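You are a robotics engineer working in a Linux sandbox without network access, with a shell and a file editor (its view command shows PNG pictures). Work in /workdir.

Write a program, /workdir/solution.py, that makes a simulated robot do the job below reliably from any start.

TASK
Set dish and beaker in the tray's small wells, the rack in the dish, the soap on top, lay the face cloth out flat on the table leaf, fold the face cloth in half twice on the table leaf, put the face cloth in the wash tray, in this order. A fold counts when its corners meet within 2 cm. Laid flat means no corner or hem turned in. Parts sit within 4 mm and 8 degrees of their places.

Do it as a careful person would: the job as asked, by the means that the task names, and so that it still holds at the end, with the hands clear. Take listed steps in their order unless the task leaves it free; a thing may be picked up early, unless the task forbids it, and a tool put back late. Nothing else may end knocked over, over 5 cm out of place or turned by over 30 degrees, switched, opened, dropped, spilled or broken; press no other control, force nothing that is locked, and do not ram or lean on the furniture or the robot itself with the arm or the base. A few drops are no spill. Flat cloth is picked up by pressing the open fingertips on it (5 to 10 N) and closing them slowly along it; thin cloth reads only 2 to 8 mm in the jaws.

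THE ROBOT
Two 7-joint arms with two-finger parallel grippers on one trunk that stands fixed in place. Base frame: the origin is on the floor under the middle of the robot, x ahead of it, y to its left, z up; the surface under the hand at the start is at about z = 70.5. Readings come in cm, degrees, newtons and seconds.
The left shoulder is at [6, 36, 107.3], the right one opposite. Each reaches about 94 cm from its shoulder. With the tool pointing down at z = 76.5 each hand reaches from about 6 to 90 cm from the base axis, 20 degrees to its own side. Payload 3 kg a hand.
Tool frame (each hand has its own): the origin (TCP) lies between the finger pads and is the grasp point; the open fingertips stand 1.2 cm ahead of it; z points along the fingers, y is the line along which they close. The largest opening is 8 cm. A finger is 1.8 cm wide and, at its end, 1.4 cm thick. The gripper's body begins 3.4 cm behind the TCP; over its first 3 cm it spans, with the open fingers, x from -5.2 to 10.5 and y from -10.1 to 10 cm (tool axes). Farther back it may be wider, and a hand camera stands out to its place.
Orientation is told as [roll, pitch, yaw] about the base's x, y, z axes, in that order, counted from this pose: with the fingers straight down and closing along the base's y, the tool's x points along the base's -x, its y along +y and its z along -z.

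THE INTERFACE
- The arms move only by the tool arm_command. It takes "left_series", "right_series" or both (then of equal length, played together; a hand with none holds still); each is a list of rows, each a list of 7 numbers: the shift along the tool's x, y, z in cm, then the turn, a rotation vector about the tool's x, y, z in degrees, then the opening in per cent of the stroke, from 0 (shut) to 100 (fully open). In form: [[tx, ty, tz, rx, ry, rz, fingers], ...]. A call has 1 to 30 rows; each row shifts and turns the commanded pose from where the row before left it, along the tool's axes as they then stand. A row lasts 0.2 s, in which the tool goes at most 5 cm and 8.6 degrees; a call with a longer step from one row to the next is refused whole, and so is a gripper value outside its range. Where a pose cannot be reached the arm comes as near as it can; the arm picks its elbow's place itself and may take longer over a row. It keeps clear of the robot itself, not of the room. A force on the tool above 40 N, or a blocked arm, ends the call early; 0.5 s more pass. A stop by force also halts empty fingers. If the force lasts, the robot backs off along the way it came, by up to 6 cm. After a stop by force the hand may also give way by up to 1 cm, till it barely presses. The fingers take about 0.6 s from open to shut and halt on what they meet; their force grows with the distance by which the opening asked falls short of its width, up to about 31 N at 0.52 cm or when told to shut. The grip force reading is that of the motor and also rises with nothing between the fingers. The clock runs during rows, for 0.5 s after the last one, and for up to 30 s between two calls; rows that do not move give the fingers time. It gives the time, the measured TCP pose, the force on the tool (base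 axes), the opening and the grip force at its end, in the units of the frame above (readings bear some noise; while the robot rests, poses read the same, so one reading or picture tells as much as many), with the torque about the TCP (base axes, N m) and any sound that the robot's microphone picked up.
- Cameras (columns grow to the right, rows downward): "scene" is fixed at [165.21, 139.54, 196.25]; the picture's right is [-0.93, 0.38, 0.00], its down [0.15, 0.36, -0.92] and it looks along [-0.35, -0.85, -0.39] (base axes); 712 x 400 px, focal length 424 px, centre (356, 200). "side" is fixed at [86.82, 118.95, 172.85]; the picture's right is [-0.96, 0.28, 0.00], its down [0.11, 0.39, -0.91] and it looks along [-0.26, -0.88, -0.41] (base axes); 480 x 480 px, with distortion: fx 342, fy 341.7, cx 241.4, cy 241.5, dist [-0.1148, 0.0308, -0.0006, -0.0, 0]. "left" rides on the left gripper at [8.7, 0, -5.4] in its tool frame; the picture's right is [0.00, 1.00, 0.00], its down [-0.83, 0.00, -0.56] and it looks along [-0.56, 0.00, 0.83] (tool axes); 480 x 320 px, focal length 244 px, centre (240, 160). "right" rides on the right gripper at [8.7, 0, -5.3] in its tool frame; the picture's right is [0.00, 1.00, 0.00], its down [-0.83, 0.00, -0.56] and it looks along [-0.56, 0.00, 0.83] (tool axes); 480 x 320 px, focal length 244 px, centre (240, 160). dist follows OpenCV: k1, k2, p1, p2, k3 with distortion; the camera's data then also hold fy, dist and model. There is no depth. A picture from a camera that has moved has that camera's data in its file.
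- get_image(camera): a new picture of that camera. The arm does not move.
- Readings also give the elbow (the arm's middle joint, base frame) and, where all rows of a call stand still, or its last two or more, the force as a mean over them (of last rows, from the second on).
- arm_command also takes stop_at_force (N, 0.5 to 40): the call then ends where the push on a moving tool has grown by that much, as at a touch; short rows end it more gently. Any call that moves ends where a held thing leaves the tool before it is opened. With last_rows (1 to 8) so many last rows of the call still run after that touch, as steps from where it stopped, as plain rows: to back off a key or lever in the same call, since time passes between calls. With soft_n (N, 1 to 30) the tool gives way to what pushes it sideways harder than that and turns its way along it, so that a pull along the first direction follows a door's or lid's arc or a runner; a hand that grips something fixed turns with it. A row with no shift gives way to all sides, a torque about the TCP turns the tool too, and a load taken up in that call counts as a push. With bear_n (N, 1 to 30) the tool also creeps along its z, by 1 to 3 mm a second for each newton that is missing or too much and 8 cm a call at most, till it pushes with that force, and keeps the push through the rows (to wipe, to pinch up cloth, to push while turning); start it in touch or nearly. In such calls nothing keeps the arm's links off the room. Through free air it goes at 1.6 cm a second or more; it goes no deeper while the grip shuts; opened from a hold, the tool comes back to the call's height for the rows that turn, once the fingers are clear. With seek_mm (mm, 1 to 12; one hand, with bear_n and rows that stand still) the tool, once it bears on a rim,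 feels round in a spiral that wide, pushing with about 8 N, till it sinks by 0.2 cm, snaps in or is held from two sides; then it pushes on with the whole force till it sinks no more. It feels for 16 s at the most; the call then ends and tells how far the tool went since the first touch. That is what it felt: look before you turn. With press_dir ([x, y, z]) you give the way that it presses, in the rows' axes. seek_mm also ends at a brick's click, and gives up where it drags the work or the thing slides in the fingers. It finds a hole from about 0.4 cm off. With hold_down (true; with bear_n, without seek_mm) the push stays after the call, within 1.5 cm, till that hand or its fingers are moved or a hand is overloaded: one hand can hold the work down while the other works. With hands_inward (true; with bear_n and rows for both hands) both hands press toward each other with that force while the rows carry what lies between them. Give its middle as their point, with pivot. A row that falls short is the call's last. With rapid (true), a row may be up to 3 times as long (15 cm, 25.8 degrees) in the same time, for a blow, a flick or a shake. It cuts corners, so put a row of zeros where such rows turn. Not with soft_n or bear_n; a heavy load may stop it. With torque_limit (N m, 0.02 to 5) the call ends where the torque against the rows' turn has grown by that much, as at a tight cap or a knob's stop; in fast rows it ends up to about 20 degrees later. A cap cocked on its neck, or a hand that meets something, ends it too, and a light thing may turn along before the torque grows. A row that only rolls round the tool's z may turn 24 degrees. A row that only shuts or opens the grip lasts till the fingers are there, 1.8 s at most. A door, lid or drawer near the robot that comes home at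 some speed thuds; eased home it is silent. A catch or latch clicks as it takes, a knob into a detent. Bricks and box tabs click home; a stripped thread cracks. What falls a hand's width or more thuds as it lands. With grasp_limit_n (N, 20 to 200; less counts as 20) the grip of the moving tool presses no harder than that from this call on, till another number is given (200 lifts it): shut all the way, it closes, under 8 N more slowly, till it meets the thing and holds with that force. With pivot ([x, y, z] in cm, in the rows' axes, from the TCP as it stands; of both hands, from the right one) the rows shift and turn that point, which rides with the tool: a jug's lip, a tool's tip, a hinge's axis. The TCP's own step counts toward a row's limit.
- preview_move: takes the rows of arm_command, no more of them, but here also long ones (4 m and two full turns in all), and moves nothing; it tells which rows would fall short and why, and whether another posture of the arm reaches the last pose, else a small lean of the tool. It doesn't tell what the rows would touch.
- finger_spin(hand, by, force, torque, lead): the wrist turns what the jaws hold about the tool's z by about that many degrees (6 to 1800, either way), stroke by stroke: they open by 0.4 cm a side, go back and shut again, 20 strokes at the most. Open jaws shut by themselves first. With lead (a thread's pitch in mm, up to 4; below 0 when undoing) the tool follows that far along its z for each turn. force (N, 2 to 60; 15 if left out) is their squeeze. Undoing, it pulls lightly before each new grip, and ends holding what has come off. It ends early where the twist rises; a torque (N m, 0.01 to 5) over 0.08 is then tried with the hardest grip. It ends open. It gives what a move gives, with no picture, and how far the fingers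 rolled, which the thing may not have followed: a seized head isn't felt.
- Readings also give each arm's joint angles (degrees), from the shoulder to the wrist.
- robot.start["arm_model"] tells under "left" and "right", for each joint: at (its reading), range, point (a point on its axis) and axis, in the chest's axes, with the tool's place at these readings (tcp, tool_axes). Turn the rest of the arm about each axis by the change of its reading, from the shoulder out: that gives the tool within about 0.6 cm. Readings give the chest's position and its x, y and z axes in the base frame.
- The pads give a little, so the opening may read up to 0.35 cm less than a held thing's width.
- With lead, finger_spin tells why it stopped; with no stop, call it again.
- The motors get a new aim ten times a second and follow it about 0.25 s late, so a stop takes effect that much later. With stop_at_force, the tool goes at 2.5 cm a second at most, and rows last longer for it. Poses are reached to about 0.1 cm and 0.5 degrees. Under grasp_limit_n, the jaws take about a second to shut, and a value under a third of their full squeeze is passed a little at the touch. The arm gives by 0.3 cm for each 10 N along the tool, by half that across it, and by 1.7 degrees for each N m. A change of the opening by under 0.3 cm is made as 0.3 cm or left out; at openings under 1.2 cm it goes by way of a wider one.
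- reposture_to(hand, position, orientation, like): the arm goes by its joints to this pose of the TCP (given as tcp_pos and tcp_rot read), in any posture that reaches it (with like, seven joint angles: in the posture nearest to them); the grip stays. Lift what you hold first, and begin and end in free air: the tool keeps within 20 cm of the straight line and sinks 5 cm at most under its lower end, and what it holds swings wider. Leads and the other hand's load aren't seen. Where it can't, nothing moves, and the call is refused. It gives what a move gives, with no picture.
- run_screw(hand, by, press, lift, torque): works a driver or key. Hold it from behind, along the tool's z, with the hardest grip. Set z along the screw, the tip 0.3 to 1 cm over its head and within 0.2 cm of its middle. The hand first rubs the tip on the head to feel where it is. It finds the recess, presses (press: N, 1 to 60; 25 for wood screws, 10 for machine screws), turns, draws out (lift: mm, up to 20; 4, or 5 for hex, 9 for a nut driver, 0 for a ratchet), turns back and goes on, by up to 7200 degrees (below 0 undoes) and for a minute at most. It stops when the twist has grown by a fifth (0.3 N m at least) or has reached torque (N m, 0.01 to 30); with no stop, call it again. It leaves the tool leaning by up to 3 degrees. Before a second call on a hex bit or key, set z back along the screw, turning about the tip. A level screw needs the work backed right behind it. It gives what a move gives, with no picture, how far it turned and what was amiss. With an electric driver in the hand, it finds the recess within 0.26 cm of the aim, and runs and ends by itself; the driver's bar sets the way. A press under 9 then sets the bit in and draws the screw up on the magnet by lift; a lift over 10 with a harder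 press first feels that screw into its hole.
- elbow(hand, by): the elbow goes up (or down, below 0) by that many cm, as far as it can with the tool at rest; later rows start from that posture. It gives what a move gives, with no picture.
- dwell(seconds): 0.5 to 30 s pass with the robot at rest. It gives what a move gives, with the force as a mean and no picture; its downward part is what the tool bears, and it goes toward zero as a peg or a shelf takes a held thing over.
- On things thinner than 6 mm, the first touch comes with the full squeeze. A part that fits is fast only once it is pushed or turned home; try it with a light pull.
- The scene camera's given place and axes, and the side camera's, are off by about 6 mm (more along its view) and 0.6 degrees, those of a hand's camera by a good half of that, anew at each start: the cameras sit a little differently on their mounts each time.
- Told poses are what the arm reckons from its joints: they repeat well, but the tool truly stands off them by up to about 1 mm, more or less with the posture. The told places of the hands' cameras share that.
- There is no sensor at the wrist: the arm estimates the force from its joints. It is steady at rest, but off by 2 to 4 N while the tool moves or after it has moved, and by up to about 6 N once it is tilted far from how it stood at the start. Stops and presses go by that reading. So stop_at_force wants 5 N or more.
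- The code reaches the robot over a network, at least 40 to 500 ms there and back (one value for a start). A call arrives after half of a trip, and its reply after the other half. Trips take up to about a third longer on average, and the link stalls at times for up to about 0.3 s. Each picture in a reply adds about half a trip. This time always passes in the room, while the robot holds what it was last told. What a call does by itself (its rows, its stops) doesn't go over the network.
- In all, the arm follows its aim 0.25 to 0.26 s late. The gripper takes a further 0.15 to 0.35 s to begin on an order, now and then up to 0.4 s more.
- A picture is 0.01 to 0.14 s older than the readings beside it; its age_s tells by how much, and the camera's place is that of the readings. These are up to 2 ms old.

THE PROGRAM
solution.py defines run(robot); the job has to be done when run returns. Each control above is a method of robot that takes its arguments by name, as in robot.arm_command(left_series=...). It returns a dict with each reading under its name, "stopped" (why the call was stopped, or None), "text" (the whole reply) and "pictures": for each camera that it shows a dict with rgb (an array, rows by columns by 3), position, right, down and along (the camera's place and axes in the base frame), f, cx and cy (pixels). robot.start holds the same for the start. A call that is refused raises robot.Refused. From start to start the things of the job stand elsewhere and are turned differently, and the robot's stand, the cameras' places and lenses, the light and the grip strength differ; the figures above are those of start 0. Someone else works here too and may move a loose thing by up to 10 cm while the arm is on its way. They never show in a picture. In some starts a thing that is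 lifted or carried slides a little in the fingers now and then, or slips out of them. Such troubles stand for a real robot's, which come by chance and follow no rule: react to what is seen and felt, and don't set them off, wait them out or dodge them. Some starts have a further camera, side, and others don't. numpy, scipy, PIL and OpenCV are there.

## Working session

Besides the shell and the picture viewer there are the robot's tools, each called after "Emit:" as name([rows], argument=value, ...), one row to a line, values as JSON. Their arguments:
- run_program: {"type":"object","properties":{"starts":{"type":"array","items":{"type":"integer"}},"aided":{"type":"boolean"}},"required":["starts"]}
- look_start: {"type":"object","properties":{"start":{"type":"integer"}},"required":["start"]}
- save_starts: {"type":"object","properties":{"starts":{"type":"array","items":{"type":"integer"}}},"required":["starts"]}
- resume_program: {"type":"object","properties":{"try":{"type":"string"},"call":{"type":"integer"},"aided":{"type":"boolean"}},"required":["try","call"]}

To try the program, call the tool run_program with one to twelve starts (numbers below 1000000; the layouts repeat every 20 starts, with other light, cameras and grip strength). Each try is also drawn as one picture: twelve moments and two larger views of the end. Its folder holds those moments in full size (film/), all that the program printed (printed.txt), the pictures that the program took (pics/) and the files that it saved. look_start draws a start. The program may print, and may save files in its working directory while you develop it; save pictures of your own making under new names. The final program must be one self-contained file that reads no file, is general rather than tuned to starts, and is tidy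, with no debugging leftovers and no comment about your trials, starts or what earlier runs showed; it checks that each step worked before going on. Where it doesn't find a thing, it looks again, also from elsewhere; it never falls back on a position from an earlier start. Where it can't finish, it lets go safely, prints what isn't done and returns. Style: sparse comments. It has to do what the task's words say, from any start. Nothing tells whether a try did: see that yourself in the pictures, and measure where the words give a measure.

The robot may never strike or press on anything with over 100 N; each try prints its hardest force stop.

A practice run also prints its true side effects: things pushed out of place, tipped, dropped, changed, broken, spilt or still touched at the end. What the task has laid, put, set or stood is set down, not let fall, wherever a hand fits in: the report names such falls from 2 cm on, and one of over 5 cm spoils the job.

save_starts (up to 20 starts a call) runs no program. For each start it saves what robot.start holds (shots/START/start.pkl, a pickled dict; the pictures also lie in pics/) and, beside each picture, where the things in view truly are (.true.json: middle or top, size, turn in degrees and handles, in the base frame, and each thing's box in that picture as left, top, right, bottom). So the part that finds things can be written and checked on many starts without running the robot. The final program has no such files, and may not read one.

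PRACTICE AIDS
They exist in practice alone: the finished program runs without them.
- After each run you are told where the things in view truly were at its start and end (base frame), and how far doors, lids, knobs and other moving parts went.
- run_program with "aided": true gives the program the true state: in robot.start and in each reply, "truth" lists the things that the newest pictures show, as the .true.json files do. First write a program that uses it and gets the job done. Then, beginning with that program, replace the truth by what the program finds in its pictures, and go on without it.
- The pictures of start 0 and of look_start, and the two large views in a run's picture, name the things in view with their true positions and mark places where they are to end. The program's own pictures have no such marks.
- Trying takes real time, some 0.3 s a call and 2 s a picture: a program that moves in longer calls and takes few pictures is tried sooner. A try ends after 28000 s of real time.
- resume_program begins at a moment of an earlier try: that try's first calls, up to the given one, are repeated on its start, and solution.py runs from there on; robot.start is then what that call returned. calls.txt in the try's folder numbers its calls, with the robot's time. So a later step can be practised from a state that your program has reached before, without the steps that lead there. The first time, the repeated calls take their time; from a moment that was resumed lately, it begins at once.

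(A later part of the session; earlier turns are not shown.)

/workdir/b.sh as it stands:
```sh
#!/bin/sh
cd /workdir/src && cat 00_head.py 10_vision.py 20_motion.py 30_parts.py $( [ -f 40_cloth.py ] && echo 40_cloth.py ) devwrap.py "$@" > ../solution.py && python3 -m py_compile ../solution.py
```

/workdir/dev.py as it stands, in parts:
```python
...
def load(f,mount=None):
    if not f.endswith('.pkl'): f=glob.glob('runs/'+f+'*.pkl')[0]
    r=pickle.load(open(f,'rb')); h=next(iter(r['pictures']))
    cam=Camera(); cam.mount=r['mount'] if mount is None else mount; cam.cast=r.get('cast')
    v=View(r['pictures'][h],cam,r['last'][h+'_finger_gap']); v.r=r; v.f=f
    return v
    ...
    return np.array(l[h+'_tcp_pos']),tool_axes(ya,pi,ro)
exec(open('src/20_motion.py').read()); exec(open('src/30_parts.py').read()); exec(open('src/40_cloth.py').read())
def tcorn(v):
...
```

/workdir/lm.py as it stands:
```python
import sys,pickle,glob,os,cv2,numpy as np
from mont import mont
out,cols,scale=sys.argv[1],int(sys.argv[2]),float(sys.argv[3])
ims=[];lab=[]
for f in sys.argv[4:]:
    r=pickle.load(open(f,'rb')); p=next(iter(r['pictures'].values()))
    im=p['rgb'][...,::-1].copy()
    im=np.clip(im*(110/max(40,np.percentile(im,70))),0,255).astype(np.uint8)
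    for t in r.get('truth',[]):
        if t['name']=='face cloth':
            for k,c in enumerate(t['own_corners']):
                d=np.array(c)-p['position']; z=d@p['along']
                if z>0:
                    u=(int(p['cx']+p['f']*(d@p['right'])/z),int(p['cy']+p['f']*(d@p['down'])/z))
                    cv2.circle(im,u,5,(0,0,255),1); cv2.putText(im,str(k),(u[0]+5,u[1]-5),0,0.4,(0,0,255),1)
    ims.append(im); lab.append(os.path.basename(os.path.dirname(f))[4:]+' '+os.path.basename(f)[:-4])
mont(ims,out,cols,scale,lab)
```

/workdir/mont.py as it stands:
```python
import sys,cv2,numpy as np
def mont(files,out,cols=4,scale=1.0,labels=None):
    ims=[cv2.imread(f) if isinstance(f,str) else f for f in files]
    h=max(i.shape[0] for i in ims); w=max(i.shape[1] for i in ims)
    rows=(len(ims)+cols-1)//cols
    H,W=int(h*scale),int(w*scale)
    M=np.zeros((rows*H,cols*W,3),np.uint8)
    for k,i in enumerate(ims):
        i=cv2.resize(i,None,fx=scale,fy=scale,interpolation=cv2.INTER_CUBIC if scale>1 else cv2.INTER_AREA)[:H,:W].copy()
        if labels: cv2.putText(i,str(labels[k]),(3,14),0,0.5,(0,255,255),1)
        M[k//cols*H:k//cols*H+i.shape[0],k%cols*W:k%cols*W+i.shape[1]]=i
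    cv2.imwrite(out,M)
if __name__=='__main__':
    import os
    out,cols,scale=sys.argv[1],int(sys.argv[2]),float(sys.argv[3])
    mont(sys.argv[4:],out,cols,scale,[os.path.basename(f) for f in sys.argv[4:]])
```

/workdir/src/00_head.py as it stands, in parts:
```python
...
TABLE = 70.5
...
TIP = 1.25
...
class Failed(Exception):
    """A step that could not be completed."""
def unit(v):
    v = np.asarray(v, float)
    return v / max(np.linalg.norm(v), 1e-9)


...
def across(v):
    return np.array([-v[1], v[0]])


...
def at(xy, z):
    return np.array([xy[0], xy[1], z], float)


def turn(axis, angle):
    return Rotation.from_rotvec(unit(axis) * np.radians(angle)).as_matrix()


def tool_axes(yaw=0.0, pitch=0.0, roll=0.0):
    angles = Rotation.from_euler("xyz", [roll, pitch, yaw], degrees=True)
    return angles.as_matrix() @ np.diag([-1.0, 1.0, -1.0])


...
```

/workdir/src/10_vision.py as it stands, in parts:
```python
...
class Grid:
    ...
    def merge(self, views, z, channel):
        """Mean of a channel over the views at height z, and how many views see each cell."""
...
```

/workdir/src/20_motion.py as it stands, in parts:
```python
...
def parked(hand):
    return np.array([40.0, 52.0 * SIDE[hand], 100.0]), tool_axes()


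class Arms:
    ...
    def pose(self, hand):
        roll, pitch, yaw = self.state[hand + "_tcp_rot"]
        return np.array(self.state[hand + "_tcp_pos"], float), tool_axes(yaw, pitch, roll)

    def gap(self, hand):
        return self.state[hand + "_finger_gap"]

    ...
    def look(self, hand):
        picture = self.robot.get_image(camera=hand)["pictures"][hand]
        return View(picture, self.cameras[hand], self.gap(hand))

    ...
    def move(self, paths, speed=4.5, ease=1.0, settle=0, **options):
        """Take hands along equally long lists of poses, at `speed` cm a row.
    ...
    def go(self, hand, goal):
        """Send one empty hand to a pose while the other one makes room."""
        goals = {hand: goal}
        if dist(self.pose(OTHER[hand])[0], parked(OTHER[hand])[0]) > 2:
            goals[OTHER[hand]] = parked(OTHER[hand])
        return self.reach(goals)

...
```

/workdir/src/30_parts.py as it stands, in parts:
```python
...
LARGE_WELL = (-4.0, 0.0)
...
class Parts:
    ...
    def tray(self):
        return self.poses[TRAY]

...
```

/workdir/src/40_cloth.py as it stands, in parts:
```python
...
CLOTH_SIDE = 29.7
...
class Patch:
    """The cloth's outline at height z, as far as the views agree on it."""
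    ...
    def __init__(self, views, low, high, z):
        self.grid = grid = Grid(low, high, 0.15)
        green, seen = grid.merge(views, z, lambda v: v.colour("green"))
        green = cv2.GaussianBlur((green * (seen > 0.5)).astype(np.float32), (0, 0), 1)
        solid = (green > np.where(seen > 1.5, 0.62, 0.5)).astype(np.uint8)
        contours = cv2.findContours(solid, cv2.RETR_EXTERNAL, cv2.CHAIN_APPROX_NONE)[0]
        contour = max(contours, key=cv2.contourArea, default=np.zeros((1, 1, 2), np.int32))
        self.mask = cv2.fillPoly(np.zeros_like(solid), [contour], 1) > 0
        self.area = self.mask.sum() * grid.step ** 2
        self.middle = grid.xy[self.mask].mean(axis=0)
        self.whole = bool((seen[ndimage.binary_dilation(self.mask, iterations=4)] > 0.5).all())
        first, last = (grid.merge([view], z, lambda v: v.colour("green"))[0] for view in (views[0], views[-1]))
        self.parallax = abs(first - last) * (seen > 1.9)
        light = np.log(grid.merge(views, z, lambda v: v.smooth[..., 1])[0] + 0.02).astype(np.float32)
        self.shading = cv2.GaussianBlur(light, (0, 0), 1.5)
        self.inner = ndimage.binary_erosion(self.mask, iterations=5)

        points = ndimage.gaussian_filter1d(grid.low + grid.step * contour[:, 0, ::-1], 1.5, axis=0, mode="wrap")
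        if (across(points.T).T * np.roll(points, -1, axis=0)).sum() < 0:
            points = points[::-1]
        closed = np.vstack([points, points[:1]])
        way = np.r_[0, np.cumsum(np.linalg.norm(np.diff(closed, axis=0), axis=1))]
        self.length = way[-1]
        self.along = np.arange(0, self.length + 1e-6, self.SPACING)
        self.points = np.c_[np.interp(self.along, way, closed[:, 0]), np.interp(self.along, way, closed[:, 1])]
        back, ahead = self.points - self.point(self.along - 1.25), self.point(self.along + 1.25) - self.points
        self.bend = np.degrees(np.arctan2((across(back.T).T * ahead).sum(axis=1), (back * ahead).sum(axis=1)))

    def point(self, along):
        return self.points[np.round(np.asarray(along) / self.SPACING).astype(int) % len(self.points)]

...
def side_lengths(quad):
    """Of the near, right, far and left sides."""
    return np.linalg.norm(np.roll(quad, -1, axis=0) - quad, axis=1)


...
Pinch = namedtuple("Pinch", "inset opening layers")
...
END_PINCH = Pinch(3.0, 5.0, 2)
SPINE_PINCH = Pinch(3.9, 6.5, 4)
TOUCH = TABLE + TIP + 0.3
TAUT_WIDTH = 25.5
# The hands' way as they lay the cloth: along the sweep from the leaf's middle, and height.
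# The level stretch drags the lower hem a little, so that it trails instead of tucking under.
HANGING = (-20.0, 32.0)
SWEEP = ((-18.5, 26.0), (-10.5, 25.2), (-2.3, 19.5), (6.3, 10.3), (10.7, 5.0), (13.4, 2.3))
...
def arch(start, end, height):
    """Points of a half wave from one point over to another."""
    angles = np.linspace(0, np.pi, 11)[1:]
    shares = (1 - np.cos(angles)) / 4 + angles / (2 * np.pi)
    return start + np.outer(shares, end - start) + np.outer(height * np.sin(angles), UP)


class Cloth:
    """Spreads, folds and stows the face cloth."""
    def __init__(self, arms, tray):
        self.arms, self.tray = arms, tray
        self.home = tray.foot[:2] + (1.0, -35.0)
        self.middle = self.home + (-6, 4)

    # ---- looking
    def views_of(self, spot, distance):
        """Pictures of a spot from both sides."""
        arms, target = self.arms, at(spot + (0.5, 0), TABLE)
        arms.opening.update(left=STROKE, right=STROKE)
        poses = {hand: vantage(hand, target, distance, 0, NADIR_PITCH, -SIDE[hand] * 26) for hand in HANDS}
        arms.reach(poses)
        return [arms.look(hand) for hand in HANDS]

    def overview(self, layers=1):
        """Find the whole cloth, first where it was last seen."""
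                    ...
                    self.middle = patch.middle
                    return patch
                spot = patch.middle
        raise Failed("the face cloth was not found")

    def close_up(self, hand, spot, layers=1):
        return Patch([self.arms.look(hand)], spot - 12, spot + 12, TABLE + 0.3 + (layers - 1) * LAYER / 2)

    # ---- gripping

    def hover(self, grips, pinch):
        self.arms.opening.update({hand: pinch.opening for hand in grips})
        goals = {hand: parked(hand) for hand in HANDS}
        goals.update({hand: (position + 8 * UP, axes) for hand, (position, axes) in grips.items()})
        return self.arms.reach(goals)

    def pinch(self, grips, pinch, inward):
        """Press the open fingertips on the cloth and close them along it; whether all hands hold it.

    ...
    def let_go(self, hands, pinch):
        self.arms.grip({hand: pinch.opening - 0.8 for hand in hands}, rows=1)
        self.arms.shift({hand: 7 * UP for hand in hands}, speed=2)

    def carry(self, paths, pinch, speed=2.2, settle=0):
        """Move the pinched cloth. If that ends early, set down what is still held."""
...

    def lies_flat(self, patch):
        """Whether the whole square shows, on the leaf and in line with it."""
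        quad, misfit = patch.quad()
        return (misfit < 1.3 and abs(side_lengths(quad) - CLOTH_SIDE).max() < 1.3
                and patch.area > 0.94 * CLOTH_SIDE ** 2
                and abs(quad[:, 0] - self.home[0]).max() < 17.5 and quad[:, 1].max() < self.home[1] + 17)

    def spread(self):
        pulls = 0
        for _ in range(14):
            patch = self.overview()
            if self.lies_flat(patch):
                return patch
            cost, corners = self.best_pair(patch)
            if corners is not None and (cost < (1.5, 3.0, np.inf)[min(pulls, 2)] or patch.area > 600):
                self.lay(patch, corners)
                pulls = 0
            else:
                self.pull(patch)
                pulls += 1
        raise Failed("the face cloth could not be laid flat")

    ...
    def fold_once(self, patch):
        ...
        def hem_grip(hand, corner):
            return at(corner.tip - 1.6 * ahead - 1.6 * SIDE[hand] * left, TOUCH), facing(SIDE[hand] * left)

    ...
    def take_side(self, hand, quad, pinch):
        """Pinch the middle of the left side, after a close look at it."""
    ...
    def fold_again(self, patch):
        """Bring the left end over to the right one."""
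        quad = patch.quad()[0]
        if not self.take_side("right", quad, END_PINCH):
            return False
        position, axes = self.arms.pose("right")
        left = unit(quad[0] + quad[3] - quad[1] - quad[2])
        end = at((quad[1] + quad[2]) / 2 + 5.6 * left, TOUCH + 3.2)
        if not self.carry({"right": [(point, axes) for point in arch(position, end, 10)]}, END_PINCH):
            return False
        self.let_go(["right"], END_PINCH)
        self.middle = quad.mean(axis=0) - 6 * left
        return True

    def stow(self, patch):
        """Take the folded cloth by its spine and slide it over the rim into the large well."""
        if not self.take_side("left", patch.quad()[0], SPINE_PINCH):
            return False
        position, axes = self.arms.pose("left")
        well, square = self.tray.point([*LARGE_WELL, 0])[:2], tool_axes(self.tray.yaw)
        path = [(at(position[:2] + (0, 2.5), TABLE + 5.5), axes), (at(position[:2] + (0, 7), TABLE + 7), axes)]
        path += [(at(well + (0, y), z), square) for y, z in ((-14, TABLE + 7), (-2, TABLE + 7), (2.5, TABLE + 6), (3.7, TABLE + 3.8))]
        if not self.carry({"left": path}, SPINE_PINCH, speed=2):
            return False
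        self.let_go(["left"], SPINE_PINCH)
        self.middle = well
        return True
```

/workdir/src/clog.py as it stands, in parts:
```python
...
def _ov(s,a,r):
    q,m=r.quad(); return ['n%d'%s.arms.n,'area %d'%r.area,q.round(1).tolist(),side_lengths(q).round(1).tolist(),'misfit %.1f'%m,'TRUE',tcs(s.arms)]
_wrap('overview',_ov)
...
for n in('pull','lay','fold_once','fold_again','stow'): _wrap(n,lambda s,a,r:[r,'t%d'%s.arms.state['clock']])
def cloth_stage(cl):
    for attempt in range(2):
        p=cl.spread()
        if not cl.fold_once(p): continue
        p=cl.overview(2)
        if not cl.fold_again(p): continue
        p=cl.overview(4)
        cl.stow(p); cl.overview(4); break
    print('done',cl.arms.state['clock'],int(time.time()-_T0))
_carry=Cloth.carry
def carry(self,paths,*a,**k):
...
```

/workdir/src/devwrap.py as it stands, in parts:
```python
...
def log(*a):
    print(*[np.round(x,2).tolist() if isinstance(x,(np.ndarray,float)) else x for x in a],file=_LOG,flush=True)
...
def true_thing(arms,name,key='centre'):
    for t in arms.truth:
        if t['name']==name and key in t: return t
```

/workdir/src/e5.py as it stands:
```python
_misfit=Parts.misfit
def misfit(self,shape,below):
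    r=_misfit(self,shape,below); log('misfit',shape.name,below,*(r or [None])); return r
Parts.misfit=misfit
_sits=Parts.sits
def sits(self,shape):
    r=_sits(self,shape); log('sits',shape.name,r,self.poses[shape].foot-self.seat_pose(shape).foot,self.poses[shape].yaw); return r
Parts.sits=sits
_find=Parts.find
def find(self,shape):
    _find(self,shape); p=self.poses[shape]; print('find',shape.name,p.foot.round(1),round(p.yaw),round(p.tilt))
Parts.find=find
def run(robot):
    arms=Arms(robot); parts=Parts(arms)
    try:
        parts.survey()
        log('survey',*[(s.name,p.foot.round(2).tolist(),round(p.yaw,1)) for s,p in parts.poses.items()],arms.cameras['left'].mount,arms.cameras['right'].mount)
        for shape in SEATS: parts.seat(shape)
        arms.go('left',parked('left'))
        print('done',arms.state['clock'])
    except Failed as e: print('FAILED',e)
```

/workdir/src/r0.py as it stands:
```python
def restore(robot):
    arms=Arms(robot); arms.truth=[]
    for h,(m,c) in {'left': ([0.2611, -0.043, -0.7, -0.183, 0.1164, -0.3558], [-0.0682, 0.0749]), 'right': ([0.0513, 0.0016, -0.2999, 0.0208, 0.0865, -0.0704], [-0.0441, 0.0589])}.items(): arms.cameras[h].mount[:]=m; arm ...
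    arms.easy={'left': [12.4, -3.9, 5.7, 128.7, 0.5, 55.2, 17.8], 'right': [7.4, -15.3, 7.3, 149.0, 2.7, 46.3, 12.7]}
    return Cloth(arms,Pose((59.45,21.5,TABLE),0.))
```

Emit:
resume_program(try="007_start9", call=197, aided=true)

```text
start 9: the program ran to its end; ended at 381 s after 44 calls; force stops 0; side effects: none; picture: runs/022_start9/film.png
truly, at the start (base frame, cm): soap dish middle [74.5, 3.1, 71.7], turned -87.0 degrees; soap rack middle [71.1, -10.3, 71.3], turned -92.0 degrees; bar of soap middle [64.7, -27.7, 71.6], turned 164.0 degrees; beaker middle [65.5, -0.6, 74.5], turned -108.0 degrees; face cloth middle [52.0, -9.5, 72.3], its own corners [[46.8, 2.7, 70.8], [44.0, -9.1, 70.9], [53.6, -23.3, 70.8], [56.1, 2.4, 70.9]], 36% lying open; table leaf top [60.5, -24.5, 70.5], turned -90.0 degrees; wash tray top [55.5, 21.5, 71.1], turned -90.0 degrees; wash tray middle [59.5, 21.5, 71.5], turned -90.0 degrees
truly, at the end (base frame, cm): soap dish middle [69.7, 25.4, 72.3], turned -90.0 degrees; soap rack middle [69.8, 25.5, 73.1], turned 90.0 degrees; bar of soap middle [69.8, 25.6, 75.0], turned -89.0 degrees; beaker middle [69.8, 15.8, 75.1], turned -115.0 degrees; face cloth middle [55.4, 21.6, 72.4], its own corners [[48.7, 14.0, 73.5], [48.4, 15.5, 71.4], [48.4, 15.6, 71.9], [48.4, 13.3, 71.4]], 26% lying open; table leaf top [60.5, -24.5, 70.5], turned -90.0 degrees; wash tray top [55.4, 21.5, 71.1], turned -90.0 degrees; wash tray middle [59.4, 21.5, 71.5], turned -90.0 degrees
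done 380.3 216
```

```bash
cd /workdir; grep '##' runs/022_start9/log.txt | cut -c1-260; python3 lm.py v/a.png 4 0.9 $(ls runs/022_start9/L0* | tail -n +7)
```

```text
## overview n1 area 864 [[46.1, 2.7], [46.8, -27.4], [75.3, -26.3], [75.8, 2.5]] [30.1, 28.5, 28.8, 29.6] misfit 0.6 TRUE ([[46.4, 2.6, 70.8], [46.5, -27.1, 71.0], [75.6, -26.6, 71.4], [76.1, 2.2, 70.8]], 0.99)
## take_corners True {'left': ('(75.8,2.5 a90 f0.0)', 0.44), 'right': ('(75.3,-26.3 a90 f0.0)', 0.45)}
## held ([[46.5, 2.7, 70.8], [46.5, -27.1, 71.0], [72.8, -26.6, 71.2], [73.1, 2.0, 70.8]], 0.94)
## carry True [[50.4, -0.4, 74.2], [51.1, -25.6, 74.3]]
## over ([[46.5, 2.7, 70.8], [46.5, -27.1, 71.0], [51.3, -27.5, 73.4], [50.5, 1.3, 73.0]], 0.51)
## fold_once True t332
## overview n7 area 449 [[45.7, 2.7], [47.0, -27.6], [61.2, -27.3], [60.9, 2.7]] [30.3, 14.2, 30.0, 15.2] misfit 0.8 TRUE ([[46.5, 2.7, 70.8], [46.5, -27.1, 71.0], [47.0, -27.9, 71.7], [45.9, 1.7, 72.2]], 0.52)
## take_side True 0.94 [53.49, -2.34, 72.45]
## held ([[48.2, 2.2, 70.9], [46.5, -26.6, 71.0], [47.0, -27.4, 71.7], [47.4, 1.5, 72.0]], 0.48)
## carry True [[53.9, -21.9, 75.0]]
## over ([[48.4, -17.9, 73.1], [46.5, -26.6, 71.0], [46.9, -27.4, 71.6], [46.9, -19.2, 74.5]], 0.24)
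## fold_again True t354
## overview n12 area 239 [[46.0, -13.2], [47.2, -29.5], [61.8, -28.8], [61.0, -13.2]] [16.3, 14.6, 15.6, 15.0] misfit 0.5 TRUE ([[47.4, -28.9, 72.7], [46.5, -26.6, 70.8], [46.9, -27.4, 71.2], [47.0, -29.5, 70.8]], 0.28)
## take_side True 1.61 [53.76, -19.42, 72.92]
## carry True [[55.4, 25.3, 74.2]]
## stow True t376
## overview n15 area 231 [[47.8, 28.5], [48.4, 13.2], [63.3, 13.7], [62.8, 28.9]] [15.3, 14.9, 15.1, 15.0] misfit 0.5 TRUE ([[48.7, 14.0, 73.5], [48.4, 15.5, 71.4], [48.4, 15.6, 71.9], [48.4, 13.3, 71.4]], 0.26)
```

View /workdir/v/a.png

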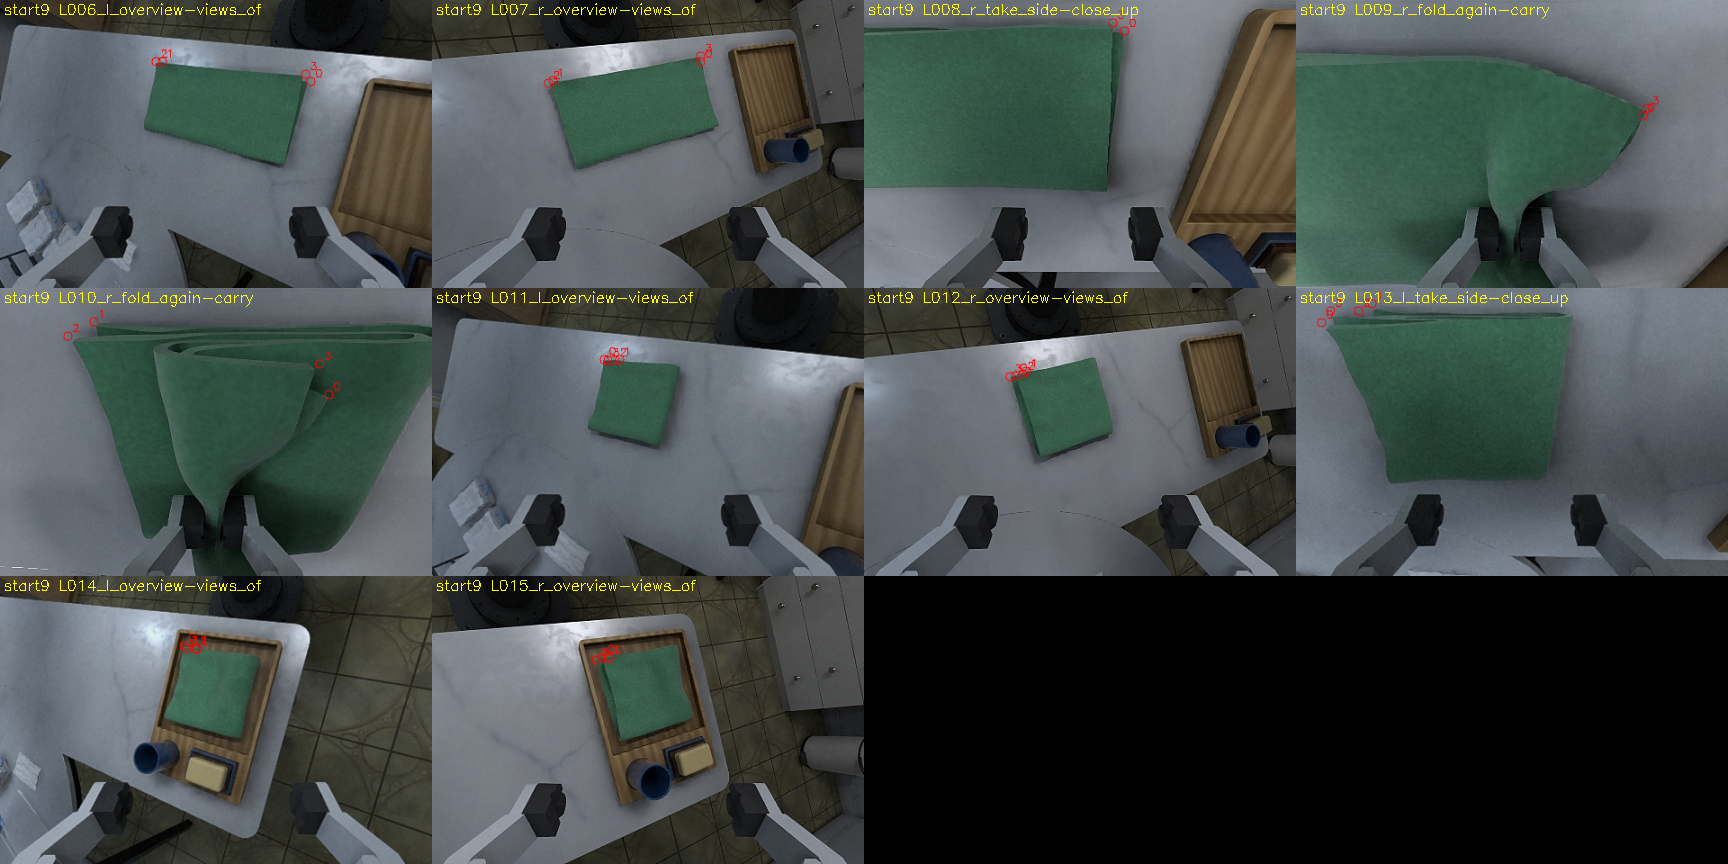

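```bash
cd /workdir && sed -n '208,220p' runs/022_start9/calls.txt | cut -c1-120; cat > src/e13.py <<'EOF'
import os
RUN=int(os.path.basename(os.getcwd())[:3])
def tc(arms): return np.array(true_thing(arms,'face cloth','own_corners')['own_corners'])
VAR={23:dict(inset=2.3,op=4.4,tilt=35,short=5.0,z=3.6),
     24:dict(inset=3.0,op=5.0,tilt=35,short=6.0,z=3.6),
     25:dict(inset=2.0,op=4.4,tilt=0,short=5.5,z=2.6)}
def run(robot):
    v=VAR[RUN]; cl=restore(robot); arms=cl.arms
    quad=np.array([[45.7, 2.7], [47.0, -27.6], [61.2, -27.3], [60.9, 2.7]])
    pin=Pinch(v['inset'],v['op'],2)
    ok=cl.take_side('right',quad,pin); arms.look('right')
    p,ax=arms.pose('right'); print(v,ok,arms.gap('right'),p,'held',tc(arms).tolist())
    left = unit(quad[0] + quad[3] - quad[1] - quad[2])
    end = at((quad[1] + quad[2]) / 2 + v['short'] * left, TOUCH + v['z'])
    pts=arch(p,end,10)
    print(arms.move({'right':[(q,turn([1,0,0],v['tilt']*min(1,(k+1)/8))@ax) for k,q in enumerate(pts)]},speed=2.2),arms.pose('right')[0]); arms.look('right'); print('over',tc(arms).tolist())
    cl.let_go(['right'],pin); arms.look('right'); C=tc(arms); print('end',C.tolist(),(C-C[1]).round(1).tolist())
EOF
./b.sh r0.py clog.py e13.py
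```

```text
208 326.2 s get_image
209 330.1 s arm_command
210 330.1 s get_image
211 331.3 s arm_command
212 332.9 s arm_command
213 336.7 s arm_command
214 337.0 s get_image
215 337.1 s get_image
216 340.8 s arm_command
217 340.8 s get_image
218 342.8 s arm_command
219 344.2 s arm_command
220 345.9 s arm_command
```

Emit:
resume_program(try="022_start9", call=215, aided=true)

```text
start 9: the program ran to its end; ended at 356 s after 12 calls; force stops 0; side effects: none; picture: runs/023_start9/film.png
truly, at the start (base frame, cm): soap dish middle [74.5, 3.1, 71.7], turned -87.0 degrees; soap rack middle [71.1, -10.3, 71.3], turned -92.0 degrees; bar of soap middle [64.7, -27.7, 71.6], turned 164.0 degrees; beaker middle [65.5, -0.6, 74.5], turned -108.0 degrees; face cloth middle [52.0, -9.5, 72.3], its own corners [[46.8, 2.7, 70.8], [44.0, -9.1, 70.9], [53.6, -23.3, 70.8], [56.1, 2.4, 70.9]], 36% lying open; table leaf top [60.5, -24.5, 70.5], turned -90.0 degrees; wash tray top [55.5, 21.5, 71.1], turned -90.0 degrees; wash tray middle [59.5, 21.5, 71.5], turned -90.0 degrees
truly, at the end (base frame, cm): soap dish middle [69.7, 25.4, 72.3], turned -90.0 degrees; soap rack middle [69.8, 25.5, 73.1], turned 90.0 degrees; bar of soap middle [69.8, 25.6, 75.0], turned -89.0 degrees; beaker middle [69.8, 15.8, 75.1], turned -115.0 degrees; face cloth middle [53.6, -19.8, 71.7], its own corners [[47.3, -26.7, 73.0], [46.4, -26.7, 70.8], [46.9, -27.5, 71.4], [47.0, -27.4, 72.0]], 26% lying open; table leaf top [60.5, -24.5, 70.5], turned -90.0 degrees; wash tray top [55.4, 21.5, 71.1], turned -90.0 degrees; cotton wipe middle [89.0, -28.3, 70.7], its own corners [[84.9, -33.3, 70.6], [91.4, -34.0, 70.8], [93.0, -23.3, 70.6], [86.5, -22.6,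 70.7]], 100% lying open; cotton wipe middle [92.6, -40.3, 72.6], its own corners [[93.0, -44.6, 72.4], [96.3, -38.8, 72.4], [96.4, -38.5, 72.6], [93.2, -44.3, 72.7]], 57% lying open
{'inset': 2.3, 'op': 4.4, 'tilt': 35, 'short': 5.0, 'z': 3.6} True 0.9 [53.47 -1.34 72.29] held [[47.9, 2.5, 70.8], [46.5, -26.7, 71.0], [47.0, -27.5, 71.7], [46.9, 1.7, 71.9]]
True [ 53.91 -22.44  75.27]
over [[47.2, -19.6, 74.3], [46.5, -26.7, 71.0], [46.9, -27.5, 71.6], [46.5, -21.3, 75.3]]
end [[47.3, -26.7, 73.0], [46.4, -26.7, 70.8], [46.9, -27.5, 71.4], [47.0, -27.4, 72.0]] [[0.9, 0.0, 2.2], [0.0, 0.0, 0.0], [0.5, -0.8, 0.6], [0.6, -0.7, 1.2]]
```

Emit:
resume_program(try="022_start9", call=215, aided=true)

```text
start 9: the program ran to its end; ended at 354 s after 12 calls; force stops 0; side effects: none; picture: runs/024_start9/film.png
truly, at the start (base frame, cm): soap dish middle [74.5, 3.1, 71.7], turned -87.0 degrees; soap rack middle [71.1, -10.3, 71.3], turned -92.0 degrees; bar of soap middle [64.7, -27.7, 71.6], turned 164.0 degrees; beaker middle [65.5, -0.6, 74.5], turned -108.0 degrees; face cloth middle [52.0, -9.5, 72.3], its own corners [[46.8, 2.7, 70.8], [44.0, -9.1, 70.9], [53.6, -23.3, 70.8], [56.1, 2.4, 70.9]], 36% lying open; table leaf top [60.5, -24.5, 70.5], turned -90.0 degrees; wash tray top [55.5, 21.5, 71.1], turned -90.0 degrees; wash tray middle [59.5, 21.5, 71.5], turned -90.0 degrees
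truly, at the end (base frame, cm): soap dish middle [69.7, 25.4, 72.3], turned -90.0 degrees; soap rack middle [69.8, 25.5, 73.1], turned 90.0 degrees; bar of soap middle [69.8, 25.6, 75.0], turned -89.0 degrees; beaker middle [69.8, 15.8, 75.1], turned -115.0 degrees; face cloth middle [53.7, -19.9, 71.7], its own corners [[47.4, -26.9, 73.1], [46.5, -26.6, 70.9], [46.9, -27.4, 71.4], [47.0, -27.8, 71.9]], 26% lying open; table leaf top [60.5, -24.5, 70.5], turned -90.0 degrees; wash tray top [55.4, 21.5, 71.1], turned -90.0 degrees; cotton wipe middle [89.0, -28.3, 70.7], its own corners [[84.9, -33.3, 70.6], [91.4, -34.0, 70.8], [93.0, -23.3, 70.6], [86.5, -22.6, 70.7]], 100% lying open; cotton wipe middle [92.6, -40.3, 72.6], its own corners [[93.0, -44.6, 72.4], [96.3, -38.8, 72.4], [96.4, -38.5, 72.6], [93.2, -44.3, 72.7]], 57% lying open; cotton wipe middle [92.2, -40.1, 72.1], its own corners [[91.7, -35.9, 72.1], [88.5, -41.7, 72.0], [88.4, -41.9, 72.2], [91.6, -36.1, 72.4]], 57% lying open; cotton wipe middle [92.5, -40.4, 71.5], its own corners [[93.1, -44.6, 71.4], [96.2, -38.8, 71.3], [96.3, -38.6, 71.6], [93.2, -44.4, 71.6]], 57% lying open; wash tray middle [59.4, 21.5, 71.5], turned -90.0 degrees
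{'inset': 3.0, 'op': 5.0, 'tilt': 35, 'short': 6.0, 'z': 3.6} True 0.95 [53.45 -2.18 72.49] held [[48.2, 2.3, 71.1], [46.5, -26.6, 71.0], [47.0, -27.4, 71.7], [47.4, 1.6, 72.2]]
True [ 53.85 -21.51  75.35]
over [[47.3, -17.8, 73.3], [46.5, -26.6, 71.0], [46.9, -27.4, 71.7], [46.5, -19.1, 74.8]]
end [[47.4, -26.9, 73.1], [46.5, -26.6, 70.9], [46.9, -27.4, 71.4], [47.0, -27.8, 71.9]] [[0.9, -0.3, 2.2], [0.0, 0.0, 0.0], [0.4, -0.8, 0.5], [0.5, -1.2, 1.0]]
```

Emit:
resume_program(try="022_start9", call=215, aided=true)

```text
start 9: the program ran to its end; ended at 363 s after 14 calls; force stops 0; side effects: none; picture: runs/025_start9/film.png
truly, at the start (base frame, cm): soap dish middle [74.5, 3.1, 71.7], turned -87.0 degrees; soap rack middle [71.1, -10.3, 71.3], turned -92.0 degrees; bar of soap middle [64.7, -27.7, 71.6], turned 164.0 degrees; beaker middle [65.5, -0.6, 74.5], turned -108.0 degrees; face cloth middle [52.0, -9.5, 72.3], its own corners [[46.8, 2.7, 70.8], [44.0, -9.1, 70.9], [53.6, -23.3, 70.8], [56.1, 2.4, 70.9]], 36% lying open; table leaf top [60.5, -24.5, 70.5], turned -90.0 degrees; wash tray top [55.5, 21.5, 71.1], turned -90.0 degrees; wash tray middle [59.5, 21.5, 71.5], turned -90.0 degrees
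truly, at the end (base frame, cm): soap dish middle [69.7, 25.4, 72.3], turned -90.0 degrees; soap rack middle [69.8, 25.5, 73.1], turned 90.0 degrees; bar of soap middle [69.8, 25.6, 75.0], turned -89.0 degrees; beaker middle [69.8, 15.8, 75.1], turned -115.0 degrees; face cloth middle [53.5, -12.8, 71.1], its own corners [[46.5, 2.3, 70.8], [46.5, -27.1, 71.0], [47.0, -27.9, 71.7], [46.1, 1.4, 72.2]], 51% lying open; table leaf top [60.5, -24.5, 70.5], turned -90.0 degrees; wash tray top [55.4, 21.5, 71.1], turned -90.0 degrees; cotton wipe middle [89.0, -28.3, 70.7], its own corners [[84.9, -33.3, 70.6], [91.4, -34.0, 70.8], [93.0, -23.3, 70.6], [86.5, -22.6, 70.7]], 100% lying open; cotton wipe middle [92.6, -40.3, 72.6], its own corners [[93.0, -44.6, 72.4], [96.3, -38.8, 72.4], [96.4, -38.5, 72.6], [93.2, -44.3, 72.7]], 57% lying open; cotton wipe middle [92.2, -40.1, 72.1], its own corners [[91.7, -35.9, 72.1], [88.5, -41.7, 72.0], [88.4, -41.9, 72.2], [91.6, -36.1, 72.4]], 57% lying open; cotton wipe middle [92.5, -40.4, 71.5], its own corners [[93.1, -44.6, 71.4], [96.2, -38.8, 71.3], [96.3, -38.6, 71.6], [93.2, -44.4, 71.6]], 57% lying open
{'inset': 2.0, 'op': 4.4, 'tilt': 0, 'short': 5.5, 'z': 2.6} False 3.56 [53.39 -1.01 79.11] held [[46.5, 2.3, 70.8], [46.5, -27.1, 71.0], [47.0, -27.9, 71.7], [46.1, 1.4, 72.2]]
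True [ 53.91 -22.    74.61]
over [[46.5, 2.3, 70.8], [46.5, -27.1, 71.0], [47.0, -27.9, 71.7], [46.1, 1.4, 72.2]]
end [[46.5, 2.3, 70.8], [46.5, -27.1, 71.0], [47.0, -27.9, 71.7], [46.1, 1.4, 72.2]] [[0.0, 29.4, -0.2], [0.0, 0.0, 0.0], [0.5, -0.8, 0.7], [-0.4, 28.5, 1.2]]
```

```bash
cd /workdir; python3 lm.py v/a.png 3 0.9 $(for r in 023 024 025; do ls runs/${r}_start9/L00[123]*; done)
```

```text
(no output)
```

View /workdir/v/a.png

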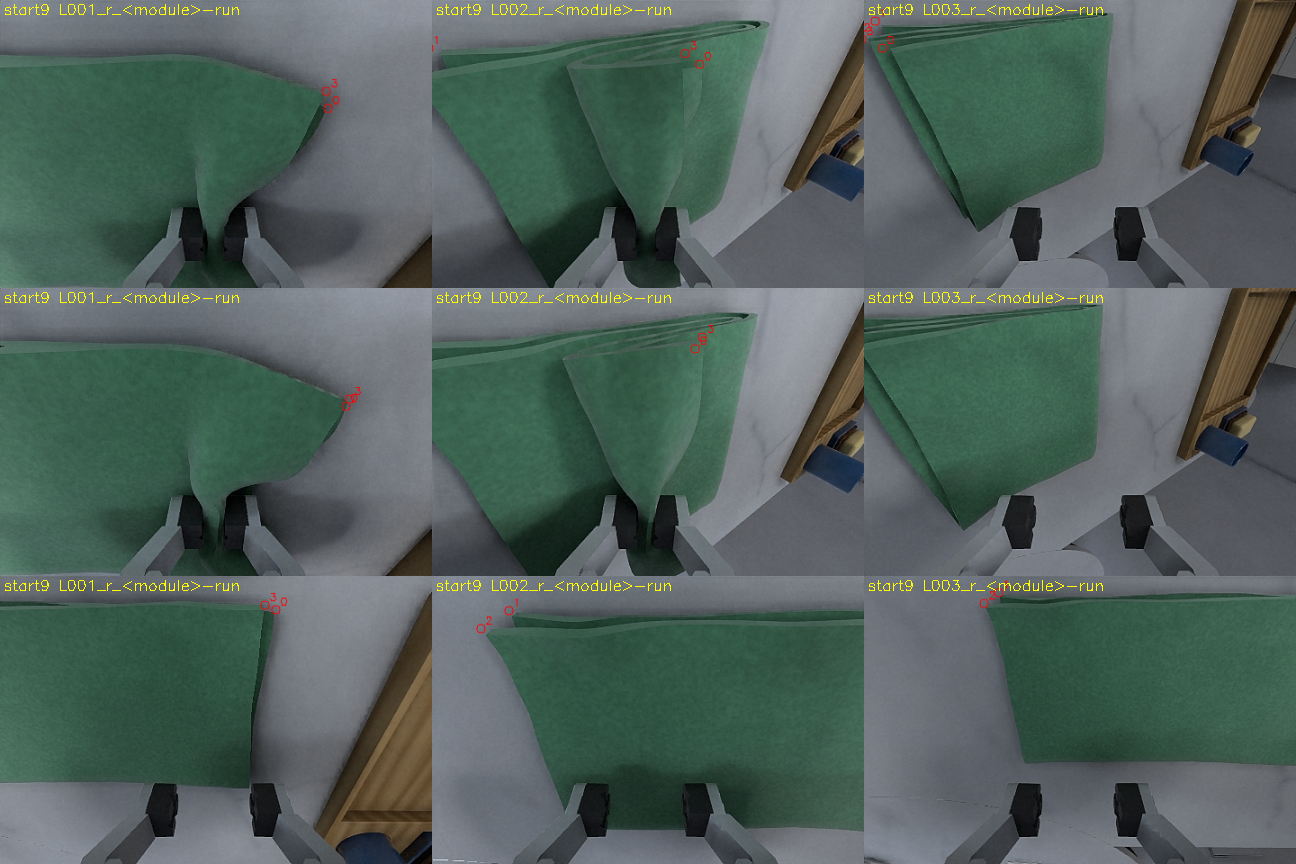

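```bash
cd /workdir
cat > t1.py <<'EOF'
from dev import *
import os,sys
ims=[];lab=[]
for run in sys.argv[1:]:
    fs=sorted(glob.glob(f'runs/{run}/L*_l_*views_of.pkl'))
    for f in fs:
        n=int(os.path.basename(f)[1:4]); vs=[load(f),load(f'{run}/L{n+1:03d}')]
        t=[t for t in vs[0].r['truth'] if t['name']=='face cloth'][0]; c=np.array(t['own_corners']); m=np.array(t['centre'][:2])
        lay=1 if t['lies_open']>.6 else 2 if t['lies_open']>.33 else 4
        p=Patch(vs,m-22,m+22,TABLE+.3+(lay-1)*.2)
        G=[]
        for v in vs:
            L=np.log(p.grid.merge([v],TABLE+.3+(lay-1)*.4,lambda v:v.smooth[...,1])[0]+.02).astype(np.float32)
            G.append(ndimage.gaussian_gradient_magnitude(L,1.5)/.15)
        g=np.maximum(*G); inner=ndimage.binary_erosion(p.mask,iterations=12)
        im=np.clip(g*400,0,255).astype(np.uint8); im=cv2.cvtColor(im,cv2.COLOR_GRAY2BGR); im[~inner,0]=0; im[~p.mask]//=3
        ims.append(im[::-1,::-1].copy()); lab.append('%s/%d %.2f %.1f %.1f'%(run[:3],n,t['lies_open'],((g>.2)&inner).sum()*.0225,((g>.35)&inner).sum()*.0225))
mont(ims,'v/a.png',6,1.0,lab)
EOF
python3 t1.py 013_start13 014_start9 022_start9
```

```text
(no output)
```

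View /workdir/v/a.png

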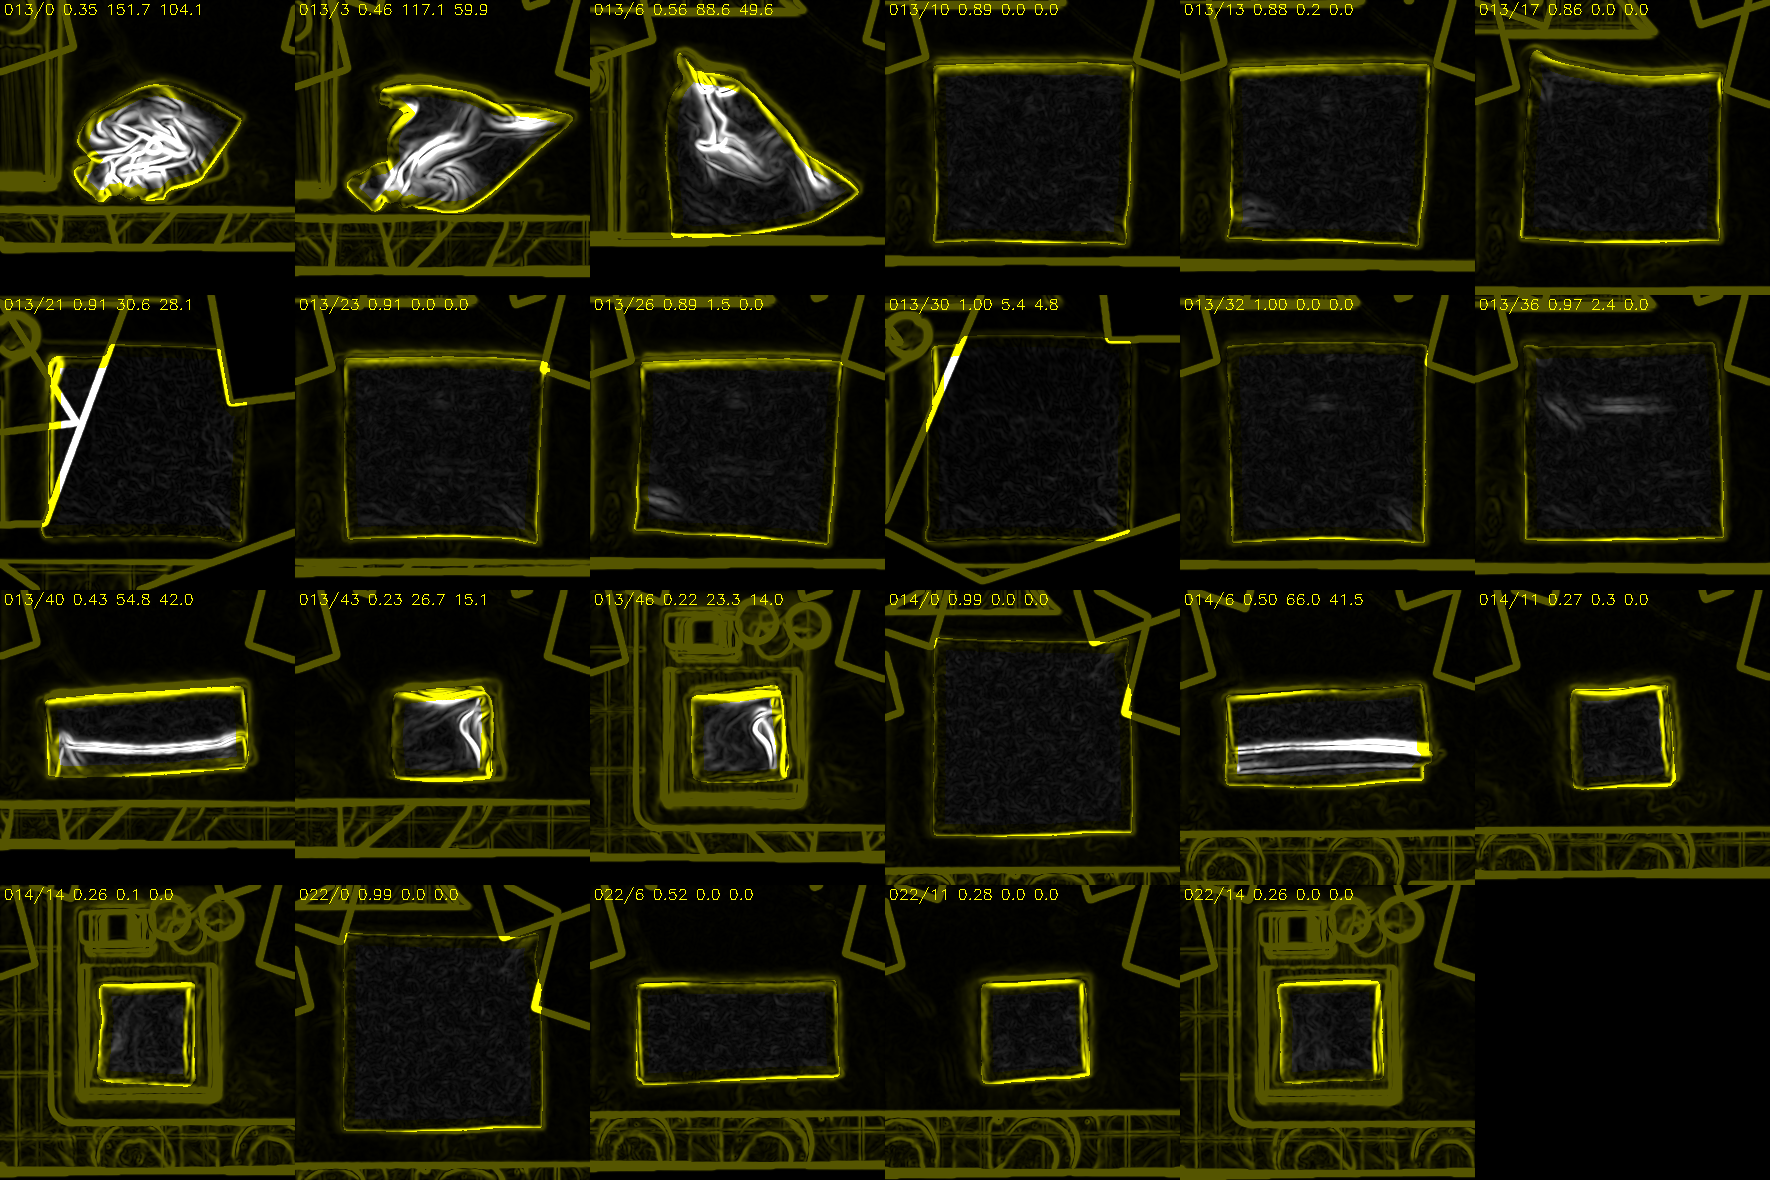

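```bash
cd /workdir && python3 - <<'EOF'
s=open('src/40_cloth.py').read()
s=s.replace("""        self.inner = ndimage.binary_erosion(self.mask, iterations=5)
""","""        self.inner = ndimage.binary_erosion(self.mask, iterations=5)
        self.rucked = self.shadow_area(views, z)
""")
s=s.replace("""    def point(self, along):
        return self.points[""",'''    def shadow_area(self, views, z):
        """The area, well inside the outline, where the light changes as it does at a ruck or a hem."""
        steep = False
        for view in views:
            light, seen = self.grid.merge([view], z, lambda v: v.smooth[..., 1])
            slope = ndimage.gaussian_gradient_magnitude(np.log(light + 0.02), 1.5) / self.grid.step
            steep |= (slope > 0.33) & (ndimage.minimum_filter(seen, 11) > 0.99)
        return (steep & ndimage.binary_erosion(self.mask, iterations=13)).sum() * self.grid.step ** 2

    def point(self, along):
        return self.points[''')
old=s[s.index("    def lies_flat(self, patch):"):s.index("    def spread(self):")]
s=s.replace(old,'')
s=s.replace("            if self.lies_flat(patch):","            if self.stage(patch) == FLAT:")
s=s.replace("""    # ---- gripping

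    def hover(""",'''    def stage(self, patch):
        """How far the work on the cloth has come; None if it lies in no neat shape."""
        quad, misfit = patch.quad()
        if misfit > 1.3 or patch.rucked > 4:
            return None
        stage = next((k for k, sides in enumerate(SIDES) if abs(side_lengths(quad) - sides * 2).max() < 1.3), None)
        if stage == QUARTERED and abs(quad - self.well).max() < 10:
            return STOWED
        on_leaf = abs(quad[:, 0] - self.home[0]).max() < 18 and quad[:, 1].max() < self.home[1] + 17
        return stage if on_leaf or stage == QUARTERED else None

    # ---- gripping

    def hover(''')
s=s.replace("""TOUCH = TABLE + TIP + 0.3
""","""TOUCH = TABLE + TIP + 0.3
# The stages of the work, and the sides of the outline in the first three.
FLAT, HALVED, QUARTERED, STOWED = range(4)
SIDES = ((CLOTH_SIDE, CLOTH_SIDE), (30.0, 14.6), (15.0, 14.8))
""")
s=s.replace("""        self.middle = self.home + (-6, 4)
""","""        self.well = tray.point([*LARGE_WELL, 0])[:2]
        self.middle = self.home + (-6, 4)
""")
s=s.replace("corner.tip - 1.6 * ahead","corner.tip - 1.7 * ahead")
old=s[s.index("        end = at((quad[1] + quad[2]) / 2 + 5.6"):s.index('        self.let_go(["right"], END_PINCH)')]
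s=s.replace(old,'''        end = at((quad[1] + quad[2]) / 2 + 6.1 * left + 0.3 * across(left), TOUCH + 3.6)
        # The hand rolls over with the flap, which would else stay curled back behind the fingers.
        path = [(point, turn(at(across(left), 0), -35 * min((k + 1) / 8, 1)) @ axes)
                for k, point in enumerate(arch(position, end, 10))]
        if not self.carry({"right": path}, END_PINCH):
            return False
''')
s=s.replace("""        well, square = self.tray.point([*LARGE_WELL, 0])[:2], tool_axes(self.tray.yaw)
""","""        well, square = self.well, tool_axes(self.tray.yaw)
""")
s=s.rstrip('\n')+'''

    def put_away(self):
        """Spread, fold and stow the cloth; where a step goes wrong, begin again."""
        for _ in range(3):
            patch, self.reached = self.spread(), FLAT
            for _ in range(8):
                (self.fold_once, self.fold_again, self.stow)[self.reached](patch)
                patch = self.overview(2 if self.reached == FLAT else 4)
                if self.stage(patch) not in (self.reached, self.reached + 1):
                    break
                self.reached = self.stage(patch)
                if self.reached == STOWED:
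                    return
        raise Failed("the face cloth could not be folded and stowed")
'''
open('src/40_cloth.py','w').write(s)
s=open('src/clog.py').read()
s=s.replace("'misfit %.1f'%m,","'misfit %.1f ruck %.1f'%(m,r.rucked),'stage',s.stage(r),")
old=s[s.index("def cloth_stage(cl):"):s.index("_carry=Cloth.carry")]
s=s.replace(old,'''def cloth_stage(cl):
    try: cl.put_away(); print('done',cl.arms.state['clock'],int(time.time()-_T0))
    except Failed as e: print('FAILED',e,cl.arms.state['clock'],int(time.time()-_T0))
''')
open('src/clog.py','w').write(s)
s=open('src/e5.py').read()
s=s.replace("""        arms.go('left',parked('left'))
        print('done',arms.state['clock'])
""","""        log('## parts done',arms.state['clock'],len(open('log.txt').readlines()))
        cloth_stage(Cloth(arms,parts.tray))
""")
open('src/w1.py','w').write(s)
EOF
./b.sh clog.py w1.py; python3 - <<'EOF'
from dev import *
vs=[load('014_start9/L006'),load('014_start9/L007')]
p=Patch(vs,np.array([30,-50]),np.array([90,20]),TABLE+.5); print(p.rucked)
vs=[load('013_start13/L021'),load('013_start13/L022')]
p=Patch(vs,np.array([10,-50]),np.array([90,20]),TABLE+.5); print(p.rucked)
print(turn(at(across(np.array([0,1.])),0),-35)@[0,0,-1])
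EOF
```

```text
43.8975
0.11249999999999999
[ 0.          0.57357644 -0.81915204]
```

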